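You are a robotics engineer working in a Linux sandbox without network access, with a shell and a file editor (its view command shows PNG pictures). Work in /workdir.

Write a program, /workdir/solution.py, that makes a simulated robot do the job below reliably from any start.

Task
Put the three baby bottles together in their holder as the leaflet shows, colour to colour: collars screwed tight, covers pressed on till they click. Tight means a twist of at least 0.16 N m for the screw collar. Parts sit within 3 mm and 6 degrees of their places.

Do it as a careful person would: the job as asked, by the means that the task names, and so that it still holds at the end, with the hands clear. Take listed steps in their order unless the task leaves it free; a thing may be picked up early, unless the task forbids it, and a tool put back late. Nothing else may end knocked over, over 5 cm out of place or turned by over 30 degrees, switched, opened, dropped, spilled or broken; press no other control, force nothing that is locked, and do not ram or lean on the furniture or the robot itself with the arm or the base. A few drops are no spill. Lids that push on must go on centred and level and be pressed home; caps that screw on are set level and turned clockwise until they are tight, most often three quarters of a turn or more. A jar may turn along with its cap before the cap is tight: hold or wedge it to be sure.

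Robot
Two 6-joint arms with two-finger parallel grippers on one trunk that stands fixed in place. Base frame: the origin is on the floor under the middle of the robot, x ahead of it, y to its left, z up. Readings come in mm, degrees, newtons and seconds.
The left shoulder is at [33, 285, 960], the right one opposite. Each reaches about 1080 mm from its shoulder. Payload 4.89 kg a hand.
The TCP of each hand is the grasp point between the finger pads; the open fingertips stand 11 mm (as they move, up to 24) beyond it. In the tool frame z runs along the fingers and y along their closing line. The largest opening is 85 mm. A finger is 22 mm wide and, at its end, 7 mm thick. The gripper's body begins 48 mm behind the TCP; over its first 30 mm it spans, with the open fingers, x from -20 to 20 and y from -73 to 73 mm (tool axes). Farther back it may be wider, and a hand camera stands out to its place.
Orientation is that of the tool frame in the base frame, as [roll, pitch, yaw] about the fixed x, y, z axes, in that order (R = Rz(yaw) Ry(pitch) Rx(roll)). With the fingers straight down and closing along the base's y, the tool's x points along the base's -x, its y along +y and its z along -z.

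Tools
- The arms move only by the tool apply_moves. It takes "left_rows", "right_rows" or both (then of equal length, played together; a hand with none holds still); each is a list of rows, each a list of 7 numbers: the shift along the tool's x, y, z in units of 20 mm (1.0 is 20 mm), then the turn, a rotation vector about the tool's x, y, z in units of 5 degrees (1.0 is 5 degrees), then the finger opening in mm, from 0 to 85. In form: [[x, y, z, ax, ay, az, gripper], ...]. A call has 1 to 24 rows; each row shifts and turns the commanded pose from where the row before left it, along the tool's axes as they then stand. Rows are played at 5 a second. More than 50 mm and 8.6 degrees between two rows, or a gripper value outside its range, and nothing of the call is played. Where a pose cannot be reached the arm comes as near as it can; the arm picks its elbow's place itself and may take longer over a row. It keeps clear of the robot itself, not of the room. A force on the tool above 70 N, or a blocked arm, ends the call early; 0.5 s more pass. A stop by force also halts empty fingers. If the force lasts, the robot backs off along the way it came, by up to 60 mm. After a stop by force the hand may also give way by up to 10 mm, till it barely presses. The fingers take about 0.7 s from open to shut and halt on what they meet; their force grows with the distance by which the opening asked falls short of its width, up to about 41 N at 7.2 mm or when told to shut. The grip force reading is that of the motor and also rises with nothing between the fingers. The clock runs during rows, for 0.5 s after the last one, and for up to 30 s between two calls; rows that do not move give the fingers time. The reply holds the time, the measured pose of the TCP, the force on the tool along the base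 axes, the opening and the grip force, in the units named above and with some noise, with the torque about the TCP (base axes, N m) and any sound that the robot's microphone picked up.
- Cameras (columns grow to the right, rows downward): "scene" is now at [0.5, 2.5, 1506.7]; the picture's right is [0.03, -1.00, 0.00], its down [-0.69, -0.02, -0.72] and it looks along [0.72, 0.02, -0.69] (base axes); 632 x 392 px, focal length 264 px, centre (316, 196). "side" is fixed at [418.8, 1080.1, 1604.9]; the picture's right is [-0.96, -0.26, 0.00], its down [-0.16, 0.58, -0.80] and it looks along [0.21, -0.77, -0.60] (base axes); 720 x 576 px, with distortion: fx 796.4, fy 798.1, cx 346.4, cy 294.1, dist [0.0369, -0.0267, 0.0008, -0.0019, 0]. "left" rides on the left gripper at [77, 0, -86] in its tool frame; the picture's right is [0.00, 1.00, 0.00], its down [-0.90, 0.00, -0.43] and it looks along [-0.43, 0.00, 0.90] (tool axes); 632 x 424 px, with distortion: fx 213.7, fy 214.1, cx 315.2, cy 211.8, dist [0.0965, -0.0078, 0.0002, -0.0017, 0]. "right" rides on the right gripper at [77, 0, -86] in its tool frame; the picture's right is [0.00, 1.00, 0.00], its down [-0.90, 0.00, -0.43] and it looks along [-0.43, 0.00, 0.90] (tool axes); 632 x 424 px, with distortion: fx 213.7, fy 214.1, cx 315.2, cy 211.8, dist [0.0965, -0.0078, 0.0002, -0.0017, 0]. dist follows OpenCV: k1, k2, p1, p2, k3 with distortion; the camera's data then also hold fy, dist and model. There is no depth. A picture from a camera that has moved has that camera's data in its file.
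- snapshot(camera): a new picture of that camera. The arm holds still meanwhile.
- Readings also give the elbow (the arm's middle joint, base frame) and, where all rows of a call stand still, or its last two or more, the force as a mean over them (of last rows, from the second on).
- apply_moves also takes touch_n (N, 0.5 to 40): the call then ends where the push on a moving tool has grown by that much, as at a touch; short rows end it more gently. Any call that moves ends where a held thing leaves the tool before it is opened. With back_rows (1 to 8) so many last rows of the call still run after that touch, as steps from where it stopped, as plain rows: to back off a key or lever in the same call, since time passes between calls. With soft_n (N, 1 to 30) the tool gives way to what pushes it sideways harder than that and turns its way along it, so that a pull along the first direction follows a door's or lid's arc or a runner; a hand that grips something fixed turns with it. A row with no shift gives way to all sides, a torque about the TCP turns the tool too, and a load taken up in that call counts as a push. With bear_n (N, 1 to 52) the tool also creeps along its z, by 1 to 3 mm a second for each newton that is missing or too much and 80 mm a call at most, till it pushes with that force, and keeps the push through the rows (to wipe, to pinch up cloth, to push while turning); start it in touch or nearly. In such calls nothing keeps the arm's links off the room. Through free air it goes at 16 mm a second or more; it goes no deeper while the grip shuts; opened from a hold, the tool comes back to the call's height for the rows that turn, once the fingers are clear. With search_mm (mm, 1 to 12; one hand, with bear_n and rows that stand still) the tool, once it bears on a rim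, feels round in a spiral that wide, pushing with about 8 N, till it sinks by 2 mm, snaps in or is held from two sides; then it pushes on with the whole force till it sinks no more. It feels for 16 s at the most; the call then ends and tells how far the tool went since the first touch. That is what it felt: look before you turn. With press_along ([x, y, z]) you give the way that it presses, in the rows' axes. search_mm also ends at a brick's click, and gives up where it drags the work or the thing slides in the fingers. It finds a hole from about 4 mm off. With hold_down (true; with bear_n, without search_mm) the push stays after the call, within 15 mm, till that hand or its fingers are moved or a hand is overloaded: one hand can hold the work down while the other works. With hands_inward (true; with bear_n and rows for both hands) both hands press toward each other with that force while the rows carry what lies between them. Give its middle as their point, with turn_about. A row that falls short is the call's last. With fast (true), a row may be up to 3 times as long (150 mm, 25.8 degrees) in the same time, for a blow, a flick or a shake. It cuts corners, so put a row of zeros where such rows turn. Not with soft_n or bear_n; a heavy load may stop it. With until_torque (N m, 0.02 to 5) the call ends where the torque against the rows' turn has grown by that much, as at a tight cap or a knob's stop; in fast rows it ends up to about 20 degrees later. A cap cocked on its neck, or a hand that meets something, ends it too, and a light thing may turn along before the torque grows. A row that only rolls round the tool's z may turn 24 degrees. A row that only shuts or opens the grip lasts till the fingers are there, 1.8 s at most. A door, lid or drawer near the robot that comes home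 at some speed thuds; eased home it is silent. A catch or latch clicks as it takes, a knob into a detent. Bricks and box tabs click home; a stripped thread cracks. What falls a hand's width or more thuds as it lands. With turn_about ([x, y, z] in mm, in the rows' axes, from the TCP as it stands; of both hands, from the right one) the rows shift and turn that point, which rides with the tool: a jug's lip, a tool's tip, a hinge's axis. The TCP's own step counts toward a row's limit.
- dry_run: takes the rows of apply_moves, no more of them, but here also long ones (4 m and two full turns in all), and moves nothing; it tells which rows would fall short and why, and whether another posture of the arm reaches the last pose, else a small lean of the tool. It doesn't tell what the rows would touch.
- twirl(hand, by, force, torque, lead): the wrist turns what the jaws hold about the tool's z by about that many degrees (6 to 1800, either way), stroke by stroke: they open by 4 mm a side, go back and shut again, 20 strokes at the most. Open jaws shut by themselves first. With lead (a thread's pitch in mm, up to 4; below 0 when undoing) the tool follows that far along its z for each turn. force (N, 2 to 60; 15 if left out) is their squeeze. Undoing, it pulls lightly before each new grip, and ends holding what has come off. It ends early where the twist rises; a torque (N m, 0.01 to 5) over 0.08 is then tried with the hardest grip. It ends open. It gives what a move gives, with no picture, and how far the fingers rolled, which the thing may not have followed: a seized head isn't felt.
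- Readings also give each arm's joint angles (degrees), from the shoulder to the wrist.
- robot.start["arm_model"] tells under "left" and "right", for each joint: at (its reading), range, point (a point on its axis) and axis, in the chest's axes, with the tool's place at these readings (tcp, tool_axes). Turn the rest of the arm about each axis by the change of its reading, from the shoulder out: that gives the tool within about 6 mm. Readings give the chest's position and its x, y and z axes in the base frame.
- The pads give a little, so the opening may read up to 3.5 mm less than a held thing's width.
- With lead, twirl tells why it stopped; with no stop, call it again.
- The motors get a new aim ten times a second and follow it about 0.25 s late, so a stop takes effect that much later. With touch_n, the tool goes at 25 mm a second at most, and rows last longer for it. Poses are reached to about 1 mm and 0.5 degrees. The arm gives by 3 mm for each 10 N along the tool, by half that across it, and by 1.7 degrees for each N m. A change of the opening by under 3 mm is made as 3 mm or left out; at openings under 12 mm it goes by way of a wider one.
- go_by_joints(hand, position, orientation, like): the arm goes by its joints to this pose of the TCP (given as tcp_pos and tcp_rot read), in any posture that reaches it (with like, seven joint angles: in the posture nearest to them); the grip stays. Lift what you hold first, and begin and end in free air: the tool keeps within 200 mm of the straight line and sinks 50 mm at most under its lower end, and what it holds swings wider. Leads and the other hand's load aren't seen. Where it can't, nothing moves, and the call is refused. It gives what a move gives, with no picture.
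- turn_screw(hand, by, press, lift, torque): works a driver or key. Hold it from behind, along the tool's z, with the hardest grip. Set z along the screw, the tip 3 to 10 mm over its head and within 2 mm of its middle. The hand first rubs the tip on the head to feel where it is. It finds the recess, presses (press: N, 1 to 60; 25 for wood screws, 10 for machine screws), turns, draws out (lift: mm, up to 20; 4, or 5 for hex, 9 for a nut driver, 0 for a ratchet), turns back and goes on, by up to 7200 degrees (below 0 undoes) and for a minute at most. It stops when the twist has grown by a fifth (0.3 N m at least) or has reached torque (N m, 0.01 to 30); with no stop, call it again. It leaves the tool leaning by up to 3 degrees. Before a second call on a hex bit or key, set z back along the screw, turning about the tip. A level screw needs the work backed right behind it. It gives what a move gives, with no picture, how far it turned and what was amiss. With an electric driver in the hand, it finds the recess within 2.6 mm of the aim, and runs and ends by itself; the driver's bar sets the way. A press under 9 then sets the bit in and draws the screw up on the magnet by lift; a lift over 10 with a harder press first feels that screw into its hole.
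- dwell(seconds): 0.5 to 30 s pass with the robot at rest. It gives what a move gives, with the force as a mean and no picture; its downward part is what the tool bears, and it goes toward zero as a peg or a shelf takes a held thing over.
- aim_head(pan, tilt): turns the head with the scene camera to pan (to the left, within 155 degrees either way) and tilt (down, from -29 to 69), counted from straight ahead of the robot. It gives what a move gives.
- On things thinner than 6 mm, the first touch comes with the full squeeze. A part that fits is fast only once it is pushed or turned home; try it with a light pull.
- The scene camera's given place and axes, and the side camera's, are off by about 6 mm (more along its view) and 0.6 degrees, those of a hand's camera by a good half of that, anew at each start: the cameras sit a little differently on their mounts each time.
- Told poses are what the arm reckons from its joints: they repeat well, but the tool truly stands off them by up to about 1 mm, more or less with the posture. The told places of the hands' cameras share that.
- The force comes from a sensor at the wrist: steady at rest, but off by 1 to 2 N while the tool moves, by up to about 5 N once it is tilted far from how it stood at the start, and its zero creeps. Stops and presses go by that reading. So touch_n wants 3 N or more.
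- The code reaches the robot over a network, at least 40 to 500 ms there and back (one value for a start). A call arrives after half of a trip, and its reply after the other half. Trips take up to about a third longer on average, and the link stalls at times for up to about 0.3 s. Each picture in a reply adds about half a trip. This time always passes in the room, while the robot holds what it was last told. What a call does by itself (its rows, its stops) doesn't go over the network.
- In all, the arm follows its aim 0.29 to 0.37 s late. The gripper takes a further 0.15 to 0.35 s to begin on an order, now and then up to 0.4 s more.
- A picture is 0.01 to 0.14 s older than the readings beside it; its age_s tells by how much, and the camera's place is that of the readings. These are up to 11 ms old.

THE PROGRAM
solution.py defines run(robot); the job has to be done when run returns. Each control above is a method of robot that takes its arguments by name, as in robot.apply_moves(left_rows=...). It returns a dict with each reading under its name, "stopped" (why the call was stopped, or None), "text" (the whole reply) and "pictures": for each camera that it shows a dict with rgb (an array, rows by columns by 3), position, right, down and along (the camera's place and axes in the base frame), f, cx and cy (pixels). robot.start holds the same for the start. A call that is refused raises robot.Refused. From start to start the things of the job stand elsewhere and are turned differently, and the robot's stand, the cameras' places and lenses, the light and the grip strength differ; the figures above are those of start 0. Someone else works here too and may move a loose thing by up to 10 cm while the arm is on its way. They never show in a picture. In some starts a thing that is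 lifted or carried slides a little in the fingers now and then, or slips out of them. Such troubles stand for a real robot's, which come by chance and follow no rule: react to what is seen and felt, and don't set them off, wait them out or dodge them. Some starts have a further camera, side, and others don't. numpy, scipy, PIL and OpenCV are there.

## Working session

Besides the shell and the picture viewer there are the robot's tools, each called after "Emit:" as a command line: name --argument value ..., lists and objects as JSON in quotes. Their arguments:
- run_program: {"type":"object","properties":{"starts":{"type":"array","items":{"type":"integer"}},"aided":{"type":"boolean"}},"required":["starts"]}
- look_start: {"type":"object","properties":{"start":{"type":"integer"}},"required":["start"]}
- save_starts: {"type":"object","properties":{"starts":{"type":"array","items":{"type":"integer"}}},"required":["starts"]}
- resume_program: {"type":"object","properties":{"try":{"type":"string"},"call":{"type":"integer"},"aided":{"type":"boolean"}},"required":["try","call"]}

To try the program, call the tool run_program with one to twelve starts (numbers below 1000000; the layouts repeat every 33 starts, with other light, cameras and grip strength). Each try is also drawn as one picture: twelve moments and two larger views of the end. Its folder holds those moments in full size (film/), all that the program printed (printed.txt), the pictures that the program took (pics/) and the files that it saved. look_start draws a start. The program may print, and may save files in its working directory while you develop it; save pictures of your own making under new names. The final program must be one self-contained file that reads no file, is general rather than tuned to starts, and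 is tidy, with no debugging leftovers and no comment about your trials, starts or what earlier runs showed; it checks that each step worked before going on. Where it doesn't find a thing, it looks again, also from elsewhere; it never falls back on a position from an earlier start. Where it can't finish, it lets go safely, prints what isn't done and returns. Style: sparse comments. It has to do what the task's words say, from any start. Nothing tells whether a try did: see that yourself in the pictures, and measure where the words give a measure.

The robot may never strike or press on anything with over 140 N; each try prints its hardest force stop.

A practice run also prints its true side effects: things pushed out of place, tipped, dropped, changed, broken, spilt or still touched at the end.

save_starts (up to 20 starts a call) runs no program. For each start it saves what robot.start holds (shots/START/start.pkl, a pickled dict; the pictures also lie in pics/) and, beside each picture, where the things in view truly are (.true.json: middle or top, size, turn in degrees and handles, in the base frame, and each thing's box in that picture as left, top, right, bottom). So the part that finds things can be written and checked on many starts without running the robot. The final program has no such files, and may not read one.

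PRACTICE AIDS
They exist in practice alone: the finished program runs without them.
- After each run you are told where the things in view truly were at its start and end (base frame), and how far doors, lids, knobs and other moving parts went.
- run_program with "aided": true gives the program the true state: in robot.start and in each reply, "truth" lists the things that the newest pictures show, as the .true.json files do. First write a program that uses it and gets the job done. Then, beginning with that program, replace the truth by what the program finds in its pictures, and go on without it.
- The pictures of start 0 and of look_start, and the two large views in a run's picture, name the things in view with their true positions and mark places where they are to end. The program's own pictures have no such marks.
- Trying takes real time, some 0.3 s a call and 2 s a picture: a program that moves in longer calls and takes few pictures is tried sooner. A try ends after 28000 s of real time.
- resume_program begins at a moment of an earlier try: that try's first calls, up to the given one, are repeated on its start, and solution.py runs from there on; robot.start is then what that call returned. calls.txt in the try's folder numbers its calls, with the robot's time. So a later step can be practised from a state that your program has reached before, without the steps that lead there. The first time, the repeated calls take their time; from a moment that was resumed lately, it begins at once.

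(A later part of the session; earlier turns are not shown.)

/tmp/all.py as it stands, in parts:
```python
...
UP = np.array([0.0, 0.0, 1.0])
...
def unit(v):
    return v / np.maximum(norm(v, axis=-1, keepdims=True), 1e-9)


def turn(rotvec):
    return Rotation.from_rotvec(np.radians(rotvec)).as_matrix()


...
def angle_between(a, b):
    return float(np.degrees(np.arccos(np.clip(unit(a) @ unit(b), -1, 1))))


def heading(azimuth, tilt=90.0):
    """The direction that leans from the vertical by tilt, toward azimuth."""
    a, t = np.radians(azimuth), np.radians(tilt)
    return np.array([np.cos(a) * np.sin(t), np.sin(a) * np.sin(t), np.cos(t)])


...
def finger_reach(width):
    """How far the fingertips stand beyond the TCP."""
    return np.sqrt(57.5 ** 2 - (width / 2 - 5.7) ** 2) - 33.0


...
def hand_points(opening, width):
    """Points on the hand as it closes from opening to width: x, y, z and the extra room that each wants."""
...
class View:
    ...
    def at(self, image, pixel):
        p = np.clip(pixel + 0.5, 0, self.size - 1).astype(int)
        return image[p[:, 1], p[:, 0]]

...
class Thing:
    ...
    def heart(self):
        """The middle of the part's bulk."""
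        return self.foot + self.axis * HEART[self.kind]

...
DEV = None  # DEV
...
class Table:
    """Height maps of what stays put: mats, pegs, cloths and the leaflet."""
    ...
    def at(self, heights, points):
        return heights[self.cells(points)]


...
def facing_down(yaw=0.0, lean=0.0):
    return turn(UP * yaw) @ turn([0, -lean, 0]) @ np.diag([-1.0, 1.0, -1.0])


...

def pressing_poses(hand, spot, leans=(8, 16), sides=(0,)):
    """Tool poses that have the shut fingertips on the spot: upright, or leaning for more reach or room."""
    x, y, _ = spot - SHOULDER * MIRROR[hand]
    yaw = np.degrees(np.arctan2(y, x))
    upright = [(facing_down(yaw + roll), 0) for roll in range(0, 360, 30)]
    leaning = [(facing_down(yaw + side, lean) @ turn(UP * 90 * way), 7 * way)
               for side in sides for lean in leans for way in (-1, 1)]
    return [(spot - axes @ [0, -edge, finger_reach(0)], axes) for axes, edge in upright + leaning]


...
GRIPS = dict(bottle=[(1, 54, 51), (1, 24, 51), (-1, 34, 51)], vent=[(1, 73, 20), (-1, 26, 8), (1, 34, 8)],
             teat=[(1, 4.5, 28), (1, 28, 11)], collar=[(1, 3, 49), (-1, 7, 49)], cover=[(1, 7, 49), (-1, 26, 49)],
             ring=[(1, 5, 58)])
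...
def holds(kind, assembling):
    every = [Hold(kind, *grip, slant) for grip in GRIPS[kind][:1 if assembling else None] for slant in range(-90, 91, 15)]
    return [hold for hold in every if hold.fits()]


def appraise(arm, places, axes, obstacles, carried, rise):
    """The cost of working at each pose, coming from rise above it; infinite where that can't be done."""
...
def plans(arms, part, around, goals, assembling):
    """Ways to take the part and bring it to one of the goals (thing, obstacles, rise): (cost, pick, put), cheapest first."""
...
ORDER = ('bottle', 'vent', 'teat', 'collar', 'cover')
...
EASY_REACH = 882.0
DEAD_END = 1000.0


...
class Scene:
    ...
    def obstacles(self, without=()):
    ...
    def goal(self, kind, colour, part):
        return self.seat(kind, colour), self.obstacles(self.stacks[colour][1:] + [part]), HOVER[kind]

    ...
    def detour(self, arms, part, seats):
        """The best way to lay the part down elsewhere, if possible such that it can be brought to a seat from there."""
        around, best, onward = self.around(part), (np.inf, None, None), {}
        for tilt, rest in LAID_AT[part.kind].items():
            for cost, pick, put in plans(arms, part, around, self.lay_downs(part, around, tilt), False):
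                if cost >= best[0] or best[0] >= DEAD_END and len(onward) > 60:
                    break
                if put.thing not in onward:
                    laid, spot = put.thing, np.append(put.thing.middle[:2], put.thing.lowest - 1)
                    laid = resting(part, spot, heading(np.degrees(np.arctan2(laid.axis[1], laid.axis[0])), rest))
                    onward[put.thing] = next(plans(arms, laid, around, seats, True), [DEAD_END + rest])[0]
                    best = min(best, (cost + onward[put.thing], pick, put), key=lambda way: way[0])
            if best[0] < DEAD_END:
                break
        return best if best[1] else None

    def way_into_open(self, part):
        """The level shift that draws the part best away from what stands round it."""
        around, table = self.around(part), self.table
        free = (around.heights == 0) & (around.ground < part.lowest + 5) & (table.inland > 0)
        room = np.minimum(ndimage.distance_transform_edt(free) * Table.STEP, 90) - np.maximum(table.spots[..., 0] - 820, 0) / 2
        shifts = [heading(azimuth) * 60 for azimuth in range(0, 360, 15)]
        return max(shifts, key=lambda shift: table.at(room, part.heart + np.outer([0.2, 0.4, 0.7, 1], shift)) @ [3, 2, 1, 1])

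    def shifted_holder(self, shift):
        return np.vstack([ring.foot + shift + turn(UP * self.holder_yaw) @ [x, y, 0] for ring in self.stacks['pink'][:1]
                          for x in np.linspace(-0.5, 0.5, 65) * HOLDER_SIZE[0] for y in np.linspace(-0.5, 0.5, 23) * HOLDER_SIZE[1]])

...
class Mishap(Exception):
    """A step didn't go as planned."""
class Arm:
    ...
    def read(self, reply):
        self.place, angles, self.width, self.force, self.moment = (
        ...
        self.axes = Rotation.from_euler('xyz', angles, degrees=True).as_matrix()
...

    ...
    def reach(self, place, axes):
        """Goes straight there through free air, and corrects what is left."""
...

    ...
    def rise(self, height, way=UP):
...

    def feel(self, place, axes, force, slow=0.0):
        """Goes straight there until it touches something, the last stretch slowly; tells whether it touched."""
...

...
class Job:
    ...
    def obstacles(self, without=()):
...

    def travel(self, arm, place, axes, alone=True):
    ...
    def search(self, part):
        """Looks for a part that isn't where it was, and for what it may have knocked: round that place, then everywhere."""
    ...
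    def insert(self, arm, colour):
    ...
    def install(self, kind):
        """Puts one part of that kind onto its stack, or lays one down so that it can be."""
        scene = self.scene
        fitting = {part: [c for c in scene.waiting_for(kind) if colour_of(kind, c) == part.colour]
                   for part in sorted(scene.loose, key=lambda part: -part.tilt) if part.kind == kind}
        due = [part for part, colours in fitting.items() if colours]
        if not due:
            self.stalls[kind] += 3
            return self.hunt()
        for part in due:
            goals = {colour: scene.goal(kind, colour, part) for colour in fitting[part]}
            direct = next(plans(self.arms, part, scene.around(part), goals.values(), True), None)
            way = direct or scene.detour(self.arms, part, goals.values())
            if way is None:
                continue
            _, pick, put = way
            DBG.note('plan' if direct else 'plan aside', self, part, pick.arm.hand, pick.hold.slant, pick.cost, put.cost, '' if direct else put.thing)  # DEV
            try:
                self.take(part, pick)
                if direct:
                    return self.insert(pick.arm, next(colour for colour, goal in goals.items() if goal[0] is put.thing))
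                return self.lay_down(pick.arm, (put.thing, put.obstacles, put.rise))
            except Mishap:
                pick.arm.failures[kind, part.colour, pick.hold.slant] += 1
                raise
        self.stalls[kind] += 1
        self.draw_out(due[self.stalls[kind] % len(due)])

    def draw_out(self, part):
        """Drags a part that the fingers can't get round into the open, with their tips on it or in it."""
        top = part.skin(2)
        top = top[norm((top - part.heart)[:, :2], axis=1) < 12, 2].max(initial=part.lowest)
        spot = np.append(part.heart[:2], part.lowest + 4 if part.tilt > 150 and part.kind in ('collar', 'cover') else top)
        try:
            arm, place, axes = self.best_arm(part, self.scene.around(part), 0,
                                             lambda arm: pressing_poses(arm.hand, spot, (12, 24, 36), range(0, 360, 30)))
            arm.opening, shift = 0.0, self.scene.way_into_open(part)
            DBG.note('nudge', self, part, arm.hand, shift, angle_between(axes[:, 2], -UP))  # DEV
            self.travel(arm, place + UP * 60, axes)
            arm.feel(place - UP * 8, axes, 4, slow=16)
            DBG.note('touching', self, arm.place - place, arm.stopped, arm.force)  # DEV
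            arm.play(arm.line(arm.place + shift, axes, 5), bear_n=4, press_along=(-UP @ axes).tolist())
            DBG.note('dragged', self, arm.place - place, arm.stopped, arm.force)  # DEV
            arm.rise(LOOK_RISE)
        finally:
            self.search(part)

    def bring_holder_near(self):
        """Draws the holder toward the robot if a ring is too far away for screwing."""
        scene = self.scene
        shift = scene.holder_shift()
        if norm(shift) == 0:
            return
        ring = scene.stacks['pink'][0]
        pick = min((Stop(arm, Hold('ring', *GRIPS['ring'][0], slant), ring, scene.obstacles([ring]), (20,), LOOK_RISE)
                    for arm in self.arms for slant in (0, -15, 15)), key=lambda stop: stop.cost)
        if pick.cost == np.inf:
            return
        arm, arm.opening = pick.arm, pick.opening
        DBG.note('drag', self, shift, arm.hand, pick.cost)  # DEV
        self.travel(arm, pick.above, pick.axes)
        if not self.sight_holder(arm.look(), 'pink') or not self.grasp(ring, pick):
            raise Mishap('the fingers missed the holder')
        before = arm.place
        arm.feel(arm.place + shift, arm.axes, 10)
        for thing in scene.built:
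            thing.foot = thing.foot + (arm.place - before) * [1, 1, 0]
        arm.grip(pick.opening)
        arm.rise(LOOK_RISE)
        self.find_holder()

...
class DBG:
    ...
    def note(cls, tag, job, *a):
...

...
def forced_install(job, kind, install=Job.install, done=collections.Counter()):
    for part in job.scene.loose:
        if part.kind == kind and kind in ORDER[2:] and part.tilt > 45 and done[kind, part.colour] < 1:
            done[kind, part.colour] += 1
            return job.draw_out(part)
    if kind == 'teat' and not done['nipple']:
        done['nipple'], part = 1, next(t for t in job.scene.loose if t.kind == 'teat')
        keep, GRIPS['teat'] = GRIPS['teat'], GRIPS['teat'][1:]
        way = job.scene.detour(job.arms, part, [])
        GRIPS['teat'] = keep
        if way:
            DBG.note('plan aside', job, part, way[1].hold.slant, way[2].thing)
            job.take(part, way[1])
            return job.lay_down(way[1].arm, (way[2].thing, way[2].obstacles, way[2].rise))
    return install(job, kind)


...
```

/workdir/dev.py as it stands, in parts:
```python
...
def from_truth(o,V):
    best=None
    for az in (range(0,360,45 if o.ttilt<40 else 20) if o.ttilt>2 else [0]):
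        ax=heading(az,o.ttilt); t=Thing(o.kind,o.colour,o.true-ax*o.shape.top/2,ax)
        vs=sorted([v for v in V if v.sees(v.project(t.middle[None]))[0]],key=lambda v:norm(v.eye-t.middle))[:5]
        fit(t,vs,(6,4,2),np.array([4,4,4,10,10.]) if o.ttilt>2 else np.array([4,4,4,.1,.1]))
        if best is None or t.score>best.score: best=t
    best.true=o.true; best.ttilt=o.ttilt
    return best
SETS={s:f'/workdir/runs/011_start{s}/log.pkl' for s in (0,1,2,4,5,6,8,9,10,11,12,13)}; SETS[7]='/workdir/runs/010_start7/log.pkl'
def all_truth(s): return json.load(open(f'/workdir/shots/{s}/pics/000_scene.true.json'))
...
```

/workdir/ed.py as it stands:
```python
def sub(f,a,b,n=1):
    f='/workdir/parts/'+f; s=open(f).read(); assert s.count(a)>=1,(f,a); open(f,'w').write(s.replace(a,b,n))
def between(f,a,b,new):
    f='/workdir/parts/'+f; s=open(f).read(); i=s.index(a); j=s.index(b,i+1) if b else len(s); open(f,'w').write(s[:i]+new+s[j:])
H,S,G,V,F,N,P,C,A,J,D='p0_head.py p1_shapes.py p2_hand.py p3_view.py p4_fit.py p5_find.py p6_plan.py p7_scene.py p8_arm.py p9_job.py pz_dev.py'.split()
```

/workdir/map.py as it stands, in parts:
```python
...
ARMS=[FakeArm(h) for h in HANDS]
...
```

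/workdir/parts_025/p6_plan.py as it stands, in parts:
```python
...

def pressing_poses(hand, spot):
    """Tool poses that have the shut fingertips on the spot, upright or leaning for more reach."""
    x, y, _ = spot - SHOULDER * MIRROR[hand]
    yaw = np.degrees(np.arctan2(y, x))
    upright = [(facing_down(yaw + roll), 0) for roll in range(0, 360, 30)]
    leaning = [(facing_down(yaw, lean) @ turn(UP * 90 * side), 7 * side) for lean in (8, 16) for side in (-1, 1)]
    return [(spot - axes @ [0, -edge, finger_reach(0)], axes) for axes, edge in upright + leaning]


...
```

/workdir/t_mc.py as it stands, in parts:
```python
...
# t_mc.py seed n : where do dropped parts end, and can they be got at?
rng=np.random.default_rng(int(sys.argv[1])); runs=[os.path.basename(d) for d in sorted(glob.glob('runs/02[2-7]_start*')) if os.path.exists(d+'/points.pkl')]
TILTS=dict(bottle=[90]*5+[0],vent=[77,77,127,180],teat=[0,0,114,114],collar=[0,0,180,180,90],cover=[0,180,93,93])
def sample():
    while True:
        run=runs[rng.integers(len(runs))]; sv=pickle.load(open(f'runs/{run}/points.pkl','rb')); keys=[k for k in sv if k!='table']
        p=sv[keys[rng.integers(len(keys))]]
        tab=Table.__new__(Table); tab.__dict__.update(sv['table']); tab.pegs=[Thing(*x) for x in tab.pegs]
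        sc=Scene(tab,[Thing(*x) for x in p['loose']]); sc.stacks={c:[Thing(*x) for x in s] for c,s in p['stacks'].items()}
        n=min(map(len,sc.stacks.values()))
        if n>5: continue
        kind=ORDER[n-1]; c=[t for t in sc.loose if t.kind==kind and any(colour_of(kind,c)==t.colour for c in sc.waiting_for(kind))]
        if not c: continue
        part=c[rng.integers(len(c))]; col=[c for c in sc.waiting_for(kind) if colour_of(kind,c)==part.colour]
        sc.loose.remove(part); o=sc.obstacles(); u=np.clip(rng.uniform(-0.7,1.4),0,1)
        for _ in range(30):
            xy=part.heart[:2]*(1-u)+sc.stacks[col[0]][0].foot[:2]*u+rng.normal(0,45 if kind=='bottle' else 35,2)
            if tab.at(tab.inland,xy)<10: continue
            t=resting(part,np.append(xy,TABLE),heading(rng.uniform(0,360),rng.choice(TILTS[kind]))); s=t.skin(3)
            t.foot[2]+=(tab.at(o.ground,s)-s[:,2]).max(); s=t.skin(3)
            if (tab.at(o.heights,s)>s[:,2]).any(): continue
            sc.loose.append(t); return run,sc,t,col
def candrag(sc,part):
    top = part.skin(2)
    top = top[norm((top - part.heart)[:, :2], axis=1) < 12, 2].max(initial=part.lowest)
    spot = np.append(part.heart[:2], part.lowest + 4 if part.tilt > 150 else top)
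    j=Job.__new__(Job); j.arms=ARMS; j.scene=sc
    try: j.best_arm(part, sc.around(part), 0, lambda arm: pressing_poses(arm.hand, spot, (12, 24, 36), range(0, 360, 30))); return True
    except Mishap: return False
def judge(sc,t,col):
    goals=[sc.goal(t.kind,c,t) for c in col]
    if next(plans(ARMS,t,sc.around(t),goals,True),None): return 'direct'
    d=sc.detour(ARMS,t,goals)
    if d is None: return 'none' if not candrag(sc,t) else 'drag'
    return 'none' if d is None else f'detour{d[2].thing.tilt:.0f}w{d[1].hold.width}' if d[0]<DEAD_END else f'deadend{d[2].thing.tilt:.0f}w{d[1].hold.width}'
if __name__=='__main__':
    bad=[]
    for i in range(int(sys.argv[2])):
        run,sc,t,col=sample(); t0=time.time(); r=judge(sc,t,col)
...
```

View /workdir/v/a.png

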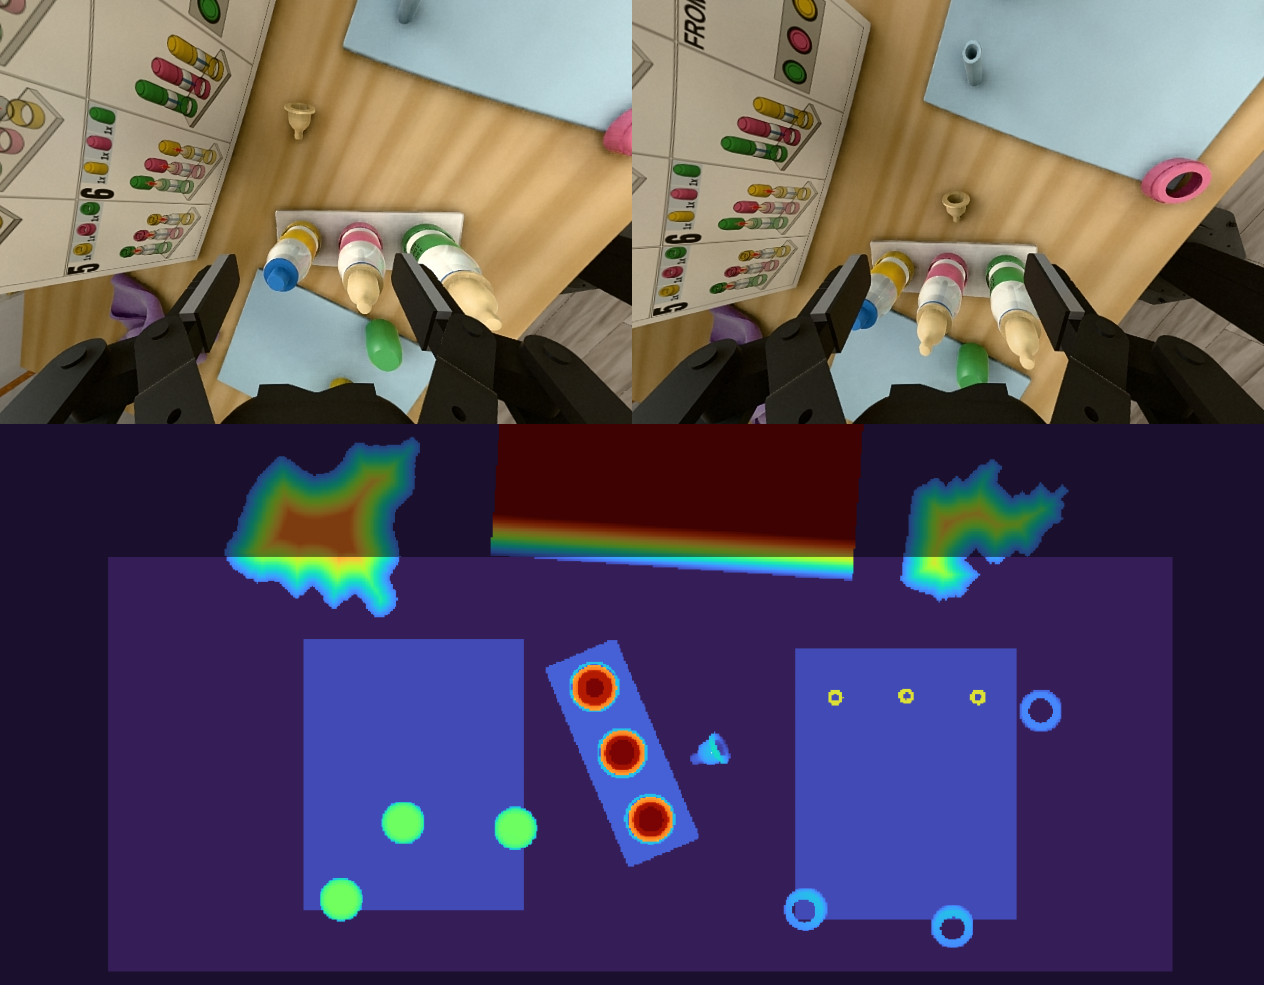

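```bash
cd /workdir && python - <<'EOF'
from ed import *
sub(P,"teat=[(1, 4.5, 28), (1, 28, 11)]","teat=[(1, 4.5, 28), (1, 28, 11), (-1, 7, 28)]")
between(C,"    def way_into_open(","    def shifted_holder(",'''    def push(self, arms, part):
        """The best way to push the part into the open with the fingertips: cost, arm, start, end and the tool's axes."""
        table, around, everything = self.table, self.around(part), self.obstacles()
        free = (around.heights == 0) & (around.ground < part.lowest + 5) & (table.inland > 0)
        room = np.minimum(ndimage.distance_transform_edt(free) * Table.STEP, 90) - np.maximum(table.spots[..., 0] - 820, 0) / 2
        skin, found = part.skin(3) - part.heart, []
        for arm, azimuth, height, length in itertools.product(arms, range(0, 360, 20), (5, 16), (50, 85)):
            way = heading(azimuth)
            rooms = table.at(room, part.heart + np.outer(np.linspace(0, length - 10, 5), way))
            if rooms.min() < min(rooms[0] - 4, 25):
                continue
            axes = np.array([facing_down(azimuth + yaw, lean) for yaw in range(0, 360, 90) for lean in (0, -15, 15, -30, 30)])
            behind = 17 + 8 * abs(axes[:, :, 1] @ way) - (skin @ way)[abs(skin @ np.cross(UP, way)) < 22].min()
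            starts = (np.append(part.heart[:2], part.lowest + height) - np.outer(behind, way)
                      - axes[:, :, 2] * finger_reach(FORK) + np.outer(11 * abs(axes[:, 2, 0]), UP))
            costs = sum(appraise(arm, starts + way * length * share, axes, around if share else everything, hand_points(FORK, FORK), 60)
                        for share in (0, 0.5, 1))
            k = costs.argmin()
            found.append((costs[k] / 3 + height / 2 - rooms[-1] - length / 5, arm, starts[k], starts[k] + way * length, axes[k]))
        return min(found, key=lambda push: push[0], default=[np.inf])

''')
sub(C,"DEAD_END = 1000.0","DEAD_END = 1000.0\nFORK = 16.0")
between(J,"    def draw_out(","    def bring_holder_near(",'''    def push_out(self, part):
        """Pushes a part that the fingers can't get round into the open."""
        cost, *push = self.scene.push(self.arms, part)
        try:
            if cost == np.inf:
                raise Mishap(f'the {part.colour} {part.kind} is out of reach')
            arm, start, end, axes = push
            arm.opening = FORK
            DBG.note('nudge', self, part, part.axis, arm.hand, end - start, angle_between(axes[:, 2], -UP), abs(axes[:, 1] @ unit(end - start)), start[2])  # DEV
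            self.travel(arm, start + UP * 60, axes)
            if not arm.feel(start, axes, 4):
                arm.feel(end, axes, 5)
            DBG.note('dragged', self, arm.place - start, arm.stopped, arm.force)  # DEV
            arm.rise(60)
        finally:
            self.search(part)

''')
sub(J,"self.draw_out(due","self.push_out(due")
sub(D,"job.draw_out(part)","job.push_out(part)")
sub(J,"""            direct = next(plans(self.arms, part, scene.around(part), goals.values(), True), None)
            way = direct or scene.detour(self.arms, part, goals.values())
            if way is None:
                continue
            _, pick, put = way
""","""            straight = next(plans(self.arms, part, scene.around(part), goals.values(), True), NO_PLAN)
            aside = scene.detour(self.arms, part, goals.values()) if straight[0] > AWKWARD else NO_PLAN
            direct = straight[0] < aside[0] + AWKWARD / 2
            cost, pick, put = straight if direct else aside
            if cost == np.inf:
                continue
""")
sub(C,"around, best, onward = self.around(part), (np.inf, None, None), {}","around, best, onward = self.around(part), NO_PLAN, {}")
sub(C,"        return best if best[1] else None\n","        return best\n")
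sub(C,"DEAD_END = 1000.0","AWKWARD, DEAD_END, NO_PLAN = 40.0, 1000.0, (np.inf, None, None)")
sub(P,"def pressing_poses(hand, spot, leans=(8, 16), sides=(0,)):","def pressing_poses(hand, spot):")
sub(P,"""    leaning = [(facing_down(yaw + side, lean) @ turn(UP * 90 * way), 7 * way)
               for side in sides for lean in leans for way in (-1, 1)]
""","""    leaning = [(facing_down(yaw, lean) @ turn(UP * 90 * way), 7 * way) for lean in (8, 16) for way in (-1, 1)]
""")
sub(P,"upright, or leaning for more reach or room.","upright, or leaning for more reach.")
s=open('t_mc.py').read()
a=s.index('def candrag'); b=s.index('if __name__')
s=s[:a]+'''def judge(sc,t,col):
    goals=[sc.goal(t.kind,c,t) for c in col]
    p=next(plans(ARMS,t,sc.around(t),goals,True),NO_PLAN)
    if p[0]<AWKWARD: return 'direct'
    d=sc.detour(ARMS,t,goals)
    if p[0]<d[0]+AWKWARD/2: return 'awkward'
    if d[0]==np.inf: return 'none' if sc.push(ARMS,t)[0]==np.inf else 'drag'
    return ('detour' if d[0]<DEAD_END else 'deadend')+f'{d[2].thing.tilt:.0f}w{d[1].hold.width}'+('*' if p[0]<np.inf else '')
'''+s[b:]
s=s.replace("        kind=ORDER[n-1];","        kind=ORDER[n-1]\n        if os.environ.get('KIND',kind)!=kind: continue\n       ").replace("u=np.clip(rng.uniform(-0.7,1.4),0,1)","u=1 if 'KIND' in os.environ else np.clip(rng.uniform(-0.7,1.4),0,1)").replace("45 if kind=='bottle' else 35","75 if 'KIND' in os.environ else 45 if kind=='bottle' else 35").replace("teat=[0,0,114,114]","teat=[0,114,114,114,114,114]").replace("runs/02[2-7]_","runs/02[2-8]_")
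open('t_mc.py','w').write(s)
EOF
python - <<'EOF'
import sys; sys.path.insert(0,'/workdir')
import os; os.chdir('/workdir')
from dev import *
for h in holds('teat',False):
    if h.width==28: print(h.slant,h.foot.round(1),h.axis.round(2))
EOF
(KIND=teat timeout 500 python t_mc.py 21 60 > /tmp/m1 & KIND=teat timeout 500 python t_mc.py 22 60 > /tmp/m2; wait); cat /tmp/m1 /tmp/m2 | awk '{print $2,$3,$1}' | sort | uniq -c; grep -h "^none" /tmp/m1 /tmp/m2
```

```text
-90 [15.5  0.  16.9] [-1. -0. -0.]
-75 [16.5  0.  20.7] [-0.97 -0.   -0.26]
-60 [15.9  0.  24.4] [-0.87 -0.   -0.5 ]
-45 [14.2  0.  27.1] [-0.71 -0.   -0.71]
-30 [11.5  0.  28.8] [-0.5  -0.   -0.87]
-15 [ 6.4  0.  29.8] [-0.26 -0.   -0.97]
0 [-0.   0.  28.4] [ 0.  0. -1.]
15 [-6.4  0.  29.8] [ 0.26  0.   -0.97]
30 [-11.5   0.   28.8] [ 0.5   0.   -0.87]
45 [-14.2   0.   27.1] [ 0.71  0.   -0.71]
60 [-15.9   0.   24.4] [ 0.87  0.   -0.5 ]
75 [-16.5   0.   20.7] [ 0.97  0.   -0.26]
90 [-15.5   0.   16.9] [1. 0. 0.]
-90 [-21.6   0.   16.9] [1. 0. 0.]
-75 [-19.3   0.   11.1] [0.97 0.   0.26]
-60 [-16.2   0.    5.9] [0.87 0.   0.5 ]
75 [19.3  0.  11.1] [-0.97 -0.    0.26]
90 [21.6  0.  16.9] [-1. -0. -0.]
      1 teat 0 detour0w11
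     27 teat 0 direct
      2 teat 114 awkward
      1 teat 114 deadend114w28
     13 teat 114 detour114w28
      1 teat 114 detour32w11*
     27 teat 114 detour32w28
      3 teat 114 detour32w28*
      6 teat 114 direct
     34 teat 114 drag
      5 teat 114 none
none teat 114 028_start68 [980.  86. 752.] [(103, 'ring'), (104, 'bottle')] 1
none teat 114 024_start17 [740.  58. 764.] [(57, 'bottle'), (57, 'ring')] 1
none teat 114 026_start46 [828.  38. 764.] [(66, 'bottle'), (66, 'ring')] 1
none teat 114 023_start4 [839. -24. 764.] [(69, 'bottle'), (69, 'ring')] 1
none teat 114 028_start66 [967. 135. 752.] [(87, 'ring'), (88, 'bottle')] 1
```

```bash
cd /workdir; ls; wc -l parts/*; cat parts/pz_dev.py
```

```text
build.py
cal1.pkl
cal1.py
cal2.py
cal3.pkl
cal3.py
cam0.py
dev.py
ed.py
holdset.py
map.py
mont.py
parts
parts_025
parts_027
parts_028
pics
rep.py
runs
shapes0.py
shots
show.py
sm.py
solution.py
src
start0
stats.py
stats2.py
t1.py
t_bad.py
t_col.py
t_dbg.py
t_drops.py
t_find.py
t_find2.py
t_high.py
t_hold.py
t_init.py
t_mc.py
t_mem.py
t_plan.py
t_s7.py
t_s7b.py
t_search.py
t_teat.py
t_x.py
t_y.py
t_y2.py
t_y3.py
t_y4.py
t_y5.py
t_y6.py
t_y7.py
tab.py
tf.sh
v
v_hold.py
    53 parts/p0_head.py
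   108 parts/p1_shapes.py
    41 parts/p2_hand.py
   130 parts/p3_view.py
   264 parts/p4_fit.py
   252 parts/p5_find.py
   247 parts/p6_plan.py
   159 parts/p7_scene.py
   105 parts/p8_arm.py
   562 parts/p9_job.py
   173 parts/pz_dev.py
  2094 total


import re, pickle, time, traceback
np.set_printoptions(precision=1, suppress=True, linewidth=250)
KINDS = {'feeding bottle': 'bottle', 'vent tube': 'vent', 'rubber teat': 'teat', 'screw collar': 'collar', 'teat cover': 'cover', 'bottle holder': 'ring'}


class DBG:
    log, pics, truth, t, job, lines = [], [], None, 0, None, []

    @classmethod
    def begin(cls, job):
        cls.job, cls.t0 = job, time.time()

    @classmethod
    def say(cls, *a):
        cls.lines.append(f'{cls.t:6.1f} c{cls.calls} ' + ' '.join(cls.text(x) for x in a))
    calls = -2

    @classmethod
    def text(cls, x):
        if isinstance(x, Thing):
            return f'<{x.colour} {x.kind} {x.middle} t{x.tilt:.0f} s{x.score:.2f}>'
        if isinstance(x, (list, tuple)):
            return '[' + ' '.join(cls.text(y) for y in x) + ']'
        if isinstance(x, (float, np.floating)) or isinstance(x, np.ndarray) and x.ndim == 0:
            return f'{float(x):.2f}'
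        if isinstance(x, np.ndarray) and abs(x).max() < 1.5:
            return np.array2string(x, precision=2)
        return re.sub(r'stopped in row (\d+) \(\w+ hand\):', r'stop\1', str(x)).replace('the force on the tool changed by as much', 'touch')[:170 if isinstance(x, str) and 'force on the tool changed' not in x else 60 if not isinstance(x, str) else 12]

    @classmethod
    def reply(cls, arm, r):
        cls.t = r['time_s']
        cls.calls += 1
        extra = [l[:260] for l in r['text'].split('\n') if not l.startswith(('time_s', 'left_', 'right_', 'chest', 'head')) and l.strip() and 'joints allow' not in l]
        cls.log.append(('reply', cls.t, arm.hand, arm.place, arm.axes, arm.width, arm.force, arm.moment, extra))
        if cls.job and any('force on the tool changed' not in l for l in extra):
            cls.say('   TEXT', *extra)

    @classmethod
    def picture(cls, arm, r):
        cls.calls += 1
        p = dict(r['pictures'][arm.hand])
        p['rgb'] = cv2.imencode('.png', p['rgb'])[1]
        cls.truth = r.get('truth')
        p.update(hand=arm.hand, tcp=arm.place, axes=arm.axes, width=float(arm.width), truth=cls.truth, mount=arm.camera.mount, gain=arm.camera.gain, t=cls.t)
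        cls.pics.append(p)

    @classmethod
    def note(cls, tag, job, *a):
        cls.say(tag, *a)
        if job.scene and tag in ('survey', 'plan', 'plan aside', 'search'):
            cls.log.append(('scene', cls.t, tag, len(cls.pics), [(t.kind, t.colour, t.foot.copy(), t.axis.copy()) for t in job.scene.built + job.scene.loose]))

    @classmethod
    def fitted(cls, tag, view, before, after, axes=None, group=None):
        d = after.heart - before.heart
        if axes is not None:
            d = d @ axes
        true = [t for t in cls.truth or [] if KINDS.get(t['name']) == after.kind and after.kind != 'ring']
        err = ''
        if true:
            t = min(true, key=lambda t: norm(after.middle - t['centre']))
            err = f"err {after.middle - t['centre']} tilt {after.tilt:.0f}/{t['tilt']}"
        cls.log.append(('fit', cls.t, tag, len(cls.pics) - 1, [(t.kind, t.colour, t.foot.copy(), t.axis.copy()) for t in group or [after]],
                        (before.foot.copy(), before.axis.copy()), after.score, after.seen, err))
        if tag != 'review' or after.seen > 30 and after.score < 0.6 * SURE[after.kind]:
            cls.say(f'   p{len(cls.pics) - 1}', tag, after.colour, after.kind, f's{after.score:.2f}/{after.seen:.0f}', 'd', np.round(d, 1), f'a{angle_between(before.axis, after.axis):.1f}', err)

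    points, start = {}, None

    @classmethod
    def checkpoint(cls, job, busy):
        if not busy:
            return
        flat = lambda ts: [(t.kind, t.colour, t.foot.copy(), t.axis.copy()) for t in ts]
        if 'table' not in cls.points:
            cls.points['table'] = {k: (flat(v) if k == 'pegs' else np.float32(v) if isinstance(v, np.ndarray) else v) for k, v in vars(job.scene.table).items()}
        cls.points[cls.calls] = dict(stacks={c: flat(s) for c, s in job.scene.stacks.items()}, loose=flat(job.scene.loose),
                                     cams=[(a.camera.mount, a.camera.gain, a.opening) for a in job.arms], fastened=[(t.kind, t.colour) for t in job.fastened])
        cls.say('CHECKPOINT')

    @classmethod
    def resume(cls, job):
        if cls.start is None:
            return False
        saved = pickle.load(open(cls.start[0] + '/points.pkl', 'rb'))
        p = saved[cls.start[1]]
        cls.calls = cls.start[1]
        table = Table.__new__(Table)
        table.__dict__.update(saved['table'])
        table.pegs = [Thing(*t) for t in table.pegs]
        job.scene = Scene(table, [Thing(*t) for t in p['loose']])
        job.scene.stacks = {c: [Thing(*t) for t in s] for c, s in p['stacks'].items()}
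        for a, c in zip(job.arms, p['cams']):
            a.camera.mount, a.camera.gain, a.opening = c
        job.fastened = {t for t in job.scene.built if (t.kind, t.colour) in p.get('fastened', [])}
        return True

    @classmethod
    def end(cls):
        import gzip
        pickle.dump(cls.points, open('points.pkl', 'wb'))
        cls.say('END real', time.time() - cls.t0, 'cpu', time.process_time())
        open('trace.txt', 'w').write('\n'.join(cls.lines) + '\n')
        pickle.dump((cls.log, cls.pics), open('log.pkl', 'wb'))


_run = run
DROP_RATE = None
FORCE_NUDGE = False


class Dropper:
    """Opens the fingers at a random moment of a carry."""

    def __init__(self, robot):
        self.robot, self.left, self.hold = robot, None, None
        self.rng = np.random.default_rng(int(abs(sum(robot.start['left_tcp_pos'])) * 10) + 1)

    def __getattr__(self, name):
        return getattr(self.robot, name)

    def apply_moves(self, **kw):
        key = 'left_rows' if 'left_rows' in kw else 'right_rows'
        arm, rows = DBG.job.arms[key == 'right_rows'], kw[key]
        if arm.hold is not None and arm.hold is not self.hold:
            self.hold, self.left = arm.hold, self.rng.integers(4, 42) if self.rng.random() < DROP_RATE[arm.part.kind] else None
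        if arm.hold is None or self.left is None or len(kw) > 1:
            return self.robot.apply_moves(**kw)
        self.left -= len(rows)
        if self.left >= 0:
            return self.robot.apply_moves(**kw)
        at, self.left = len(rows) + self.left, None
        rows = [r[:6] + [r[6] if k < at else min(float(arm.width) + 14, 85)] for k, r in enumerate(rows[:at + 4])]
        self.robot.apply_moves(**{key: rows})
        DBG.calls += 1
        DBG.say('FORCED DROP', arm.part.colour, arm.part.kind)
        return self.robot.apply_moves(**{key: [[0] * 6 + [arm.opening]]})


def forced_install(job, kind, install=Job.install, done=collections.Counter()):
    for part in job.scene.loose:
        if part.kind == kind and kind in ORDER[2:] and part.tilt > 45 and done[kind, part.colour] < 1:
            done[kind, part.colour] += 1
            return job.push_out(part)
    if kind == 'teat' and not done['nipple']:
        done['nipple'], part = 1, next(t for t in job.scene.loose if t.kind == 'teat')
        keep, GRIPS['teat'] = GRIPS['teat'], GRIPS['teat'][1:]
        way = job.scene.detour(job.arms, part, [])
        GRIPS['teat'] = keep
        if way:
            DBG.note('plan aside', job, part, way[1].hold.slant, way[2].thing)
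            job.take(part, way[1])
            return job.lay_down(way[1].arm, (way[2].thing, way[2].obstacles, way[2].rise))
    return install(job, kind)


def run(robot):
    if FORCE_NUDGE:
        Job.install = forced_install
    if DROP_RATE:
        robot = Dropper(robot)
    if DBG.start is not None:
        Job.survey = lambda job: DBG.resume(job)
    try:
        _run(robot)
    except Exception:
        DBG.say('CRASH'); DBG.lines += traceback.format_exc().split('\n')
        raise
    finally:
        DBG.end()
```

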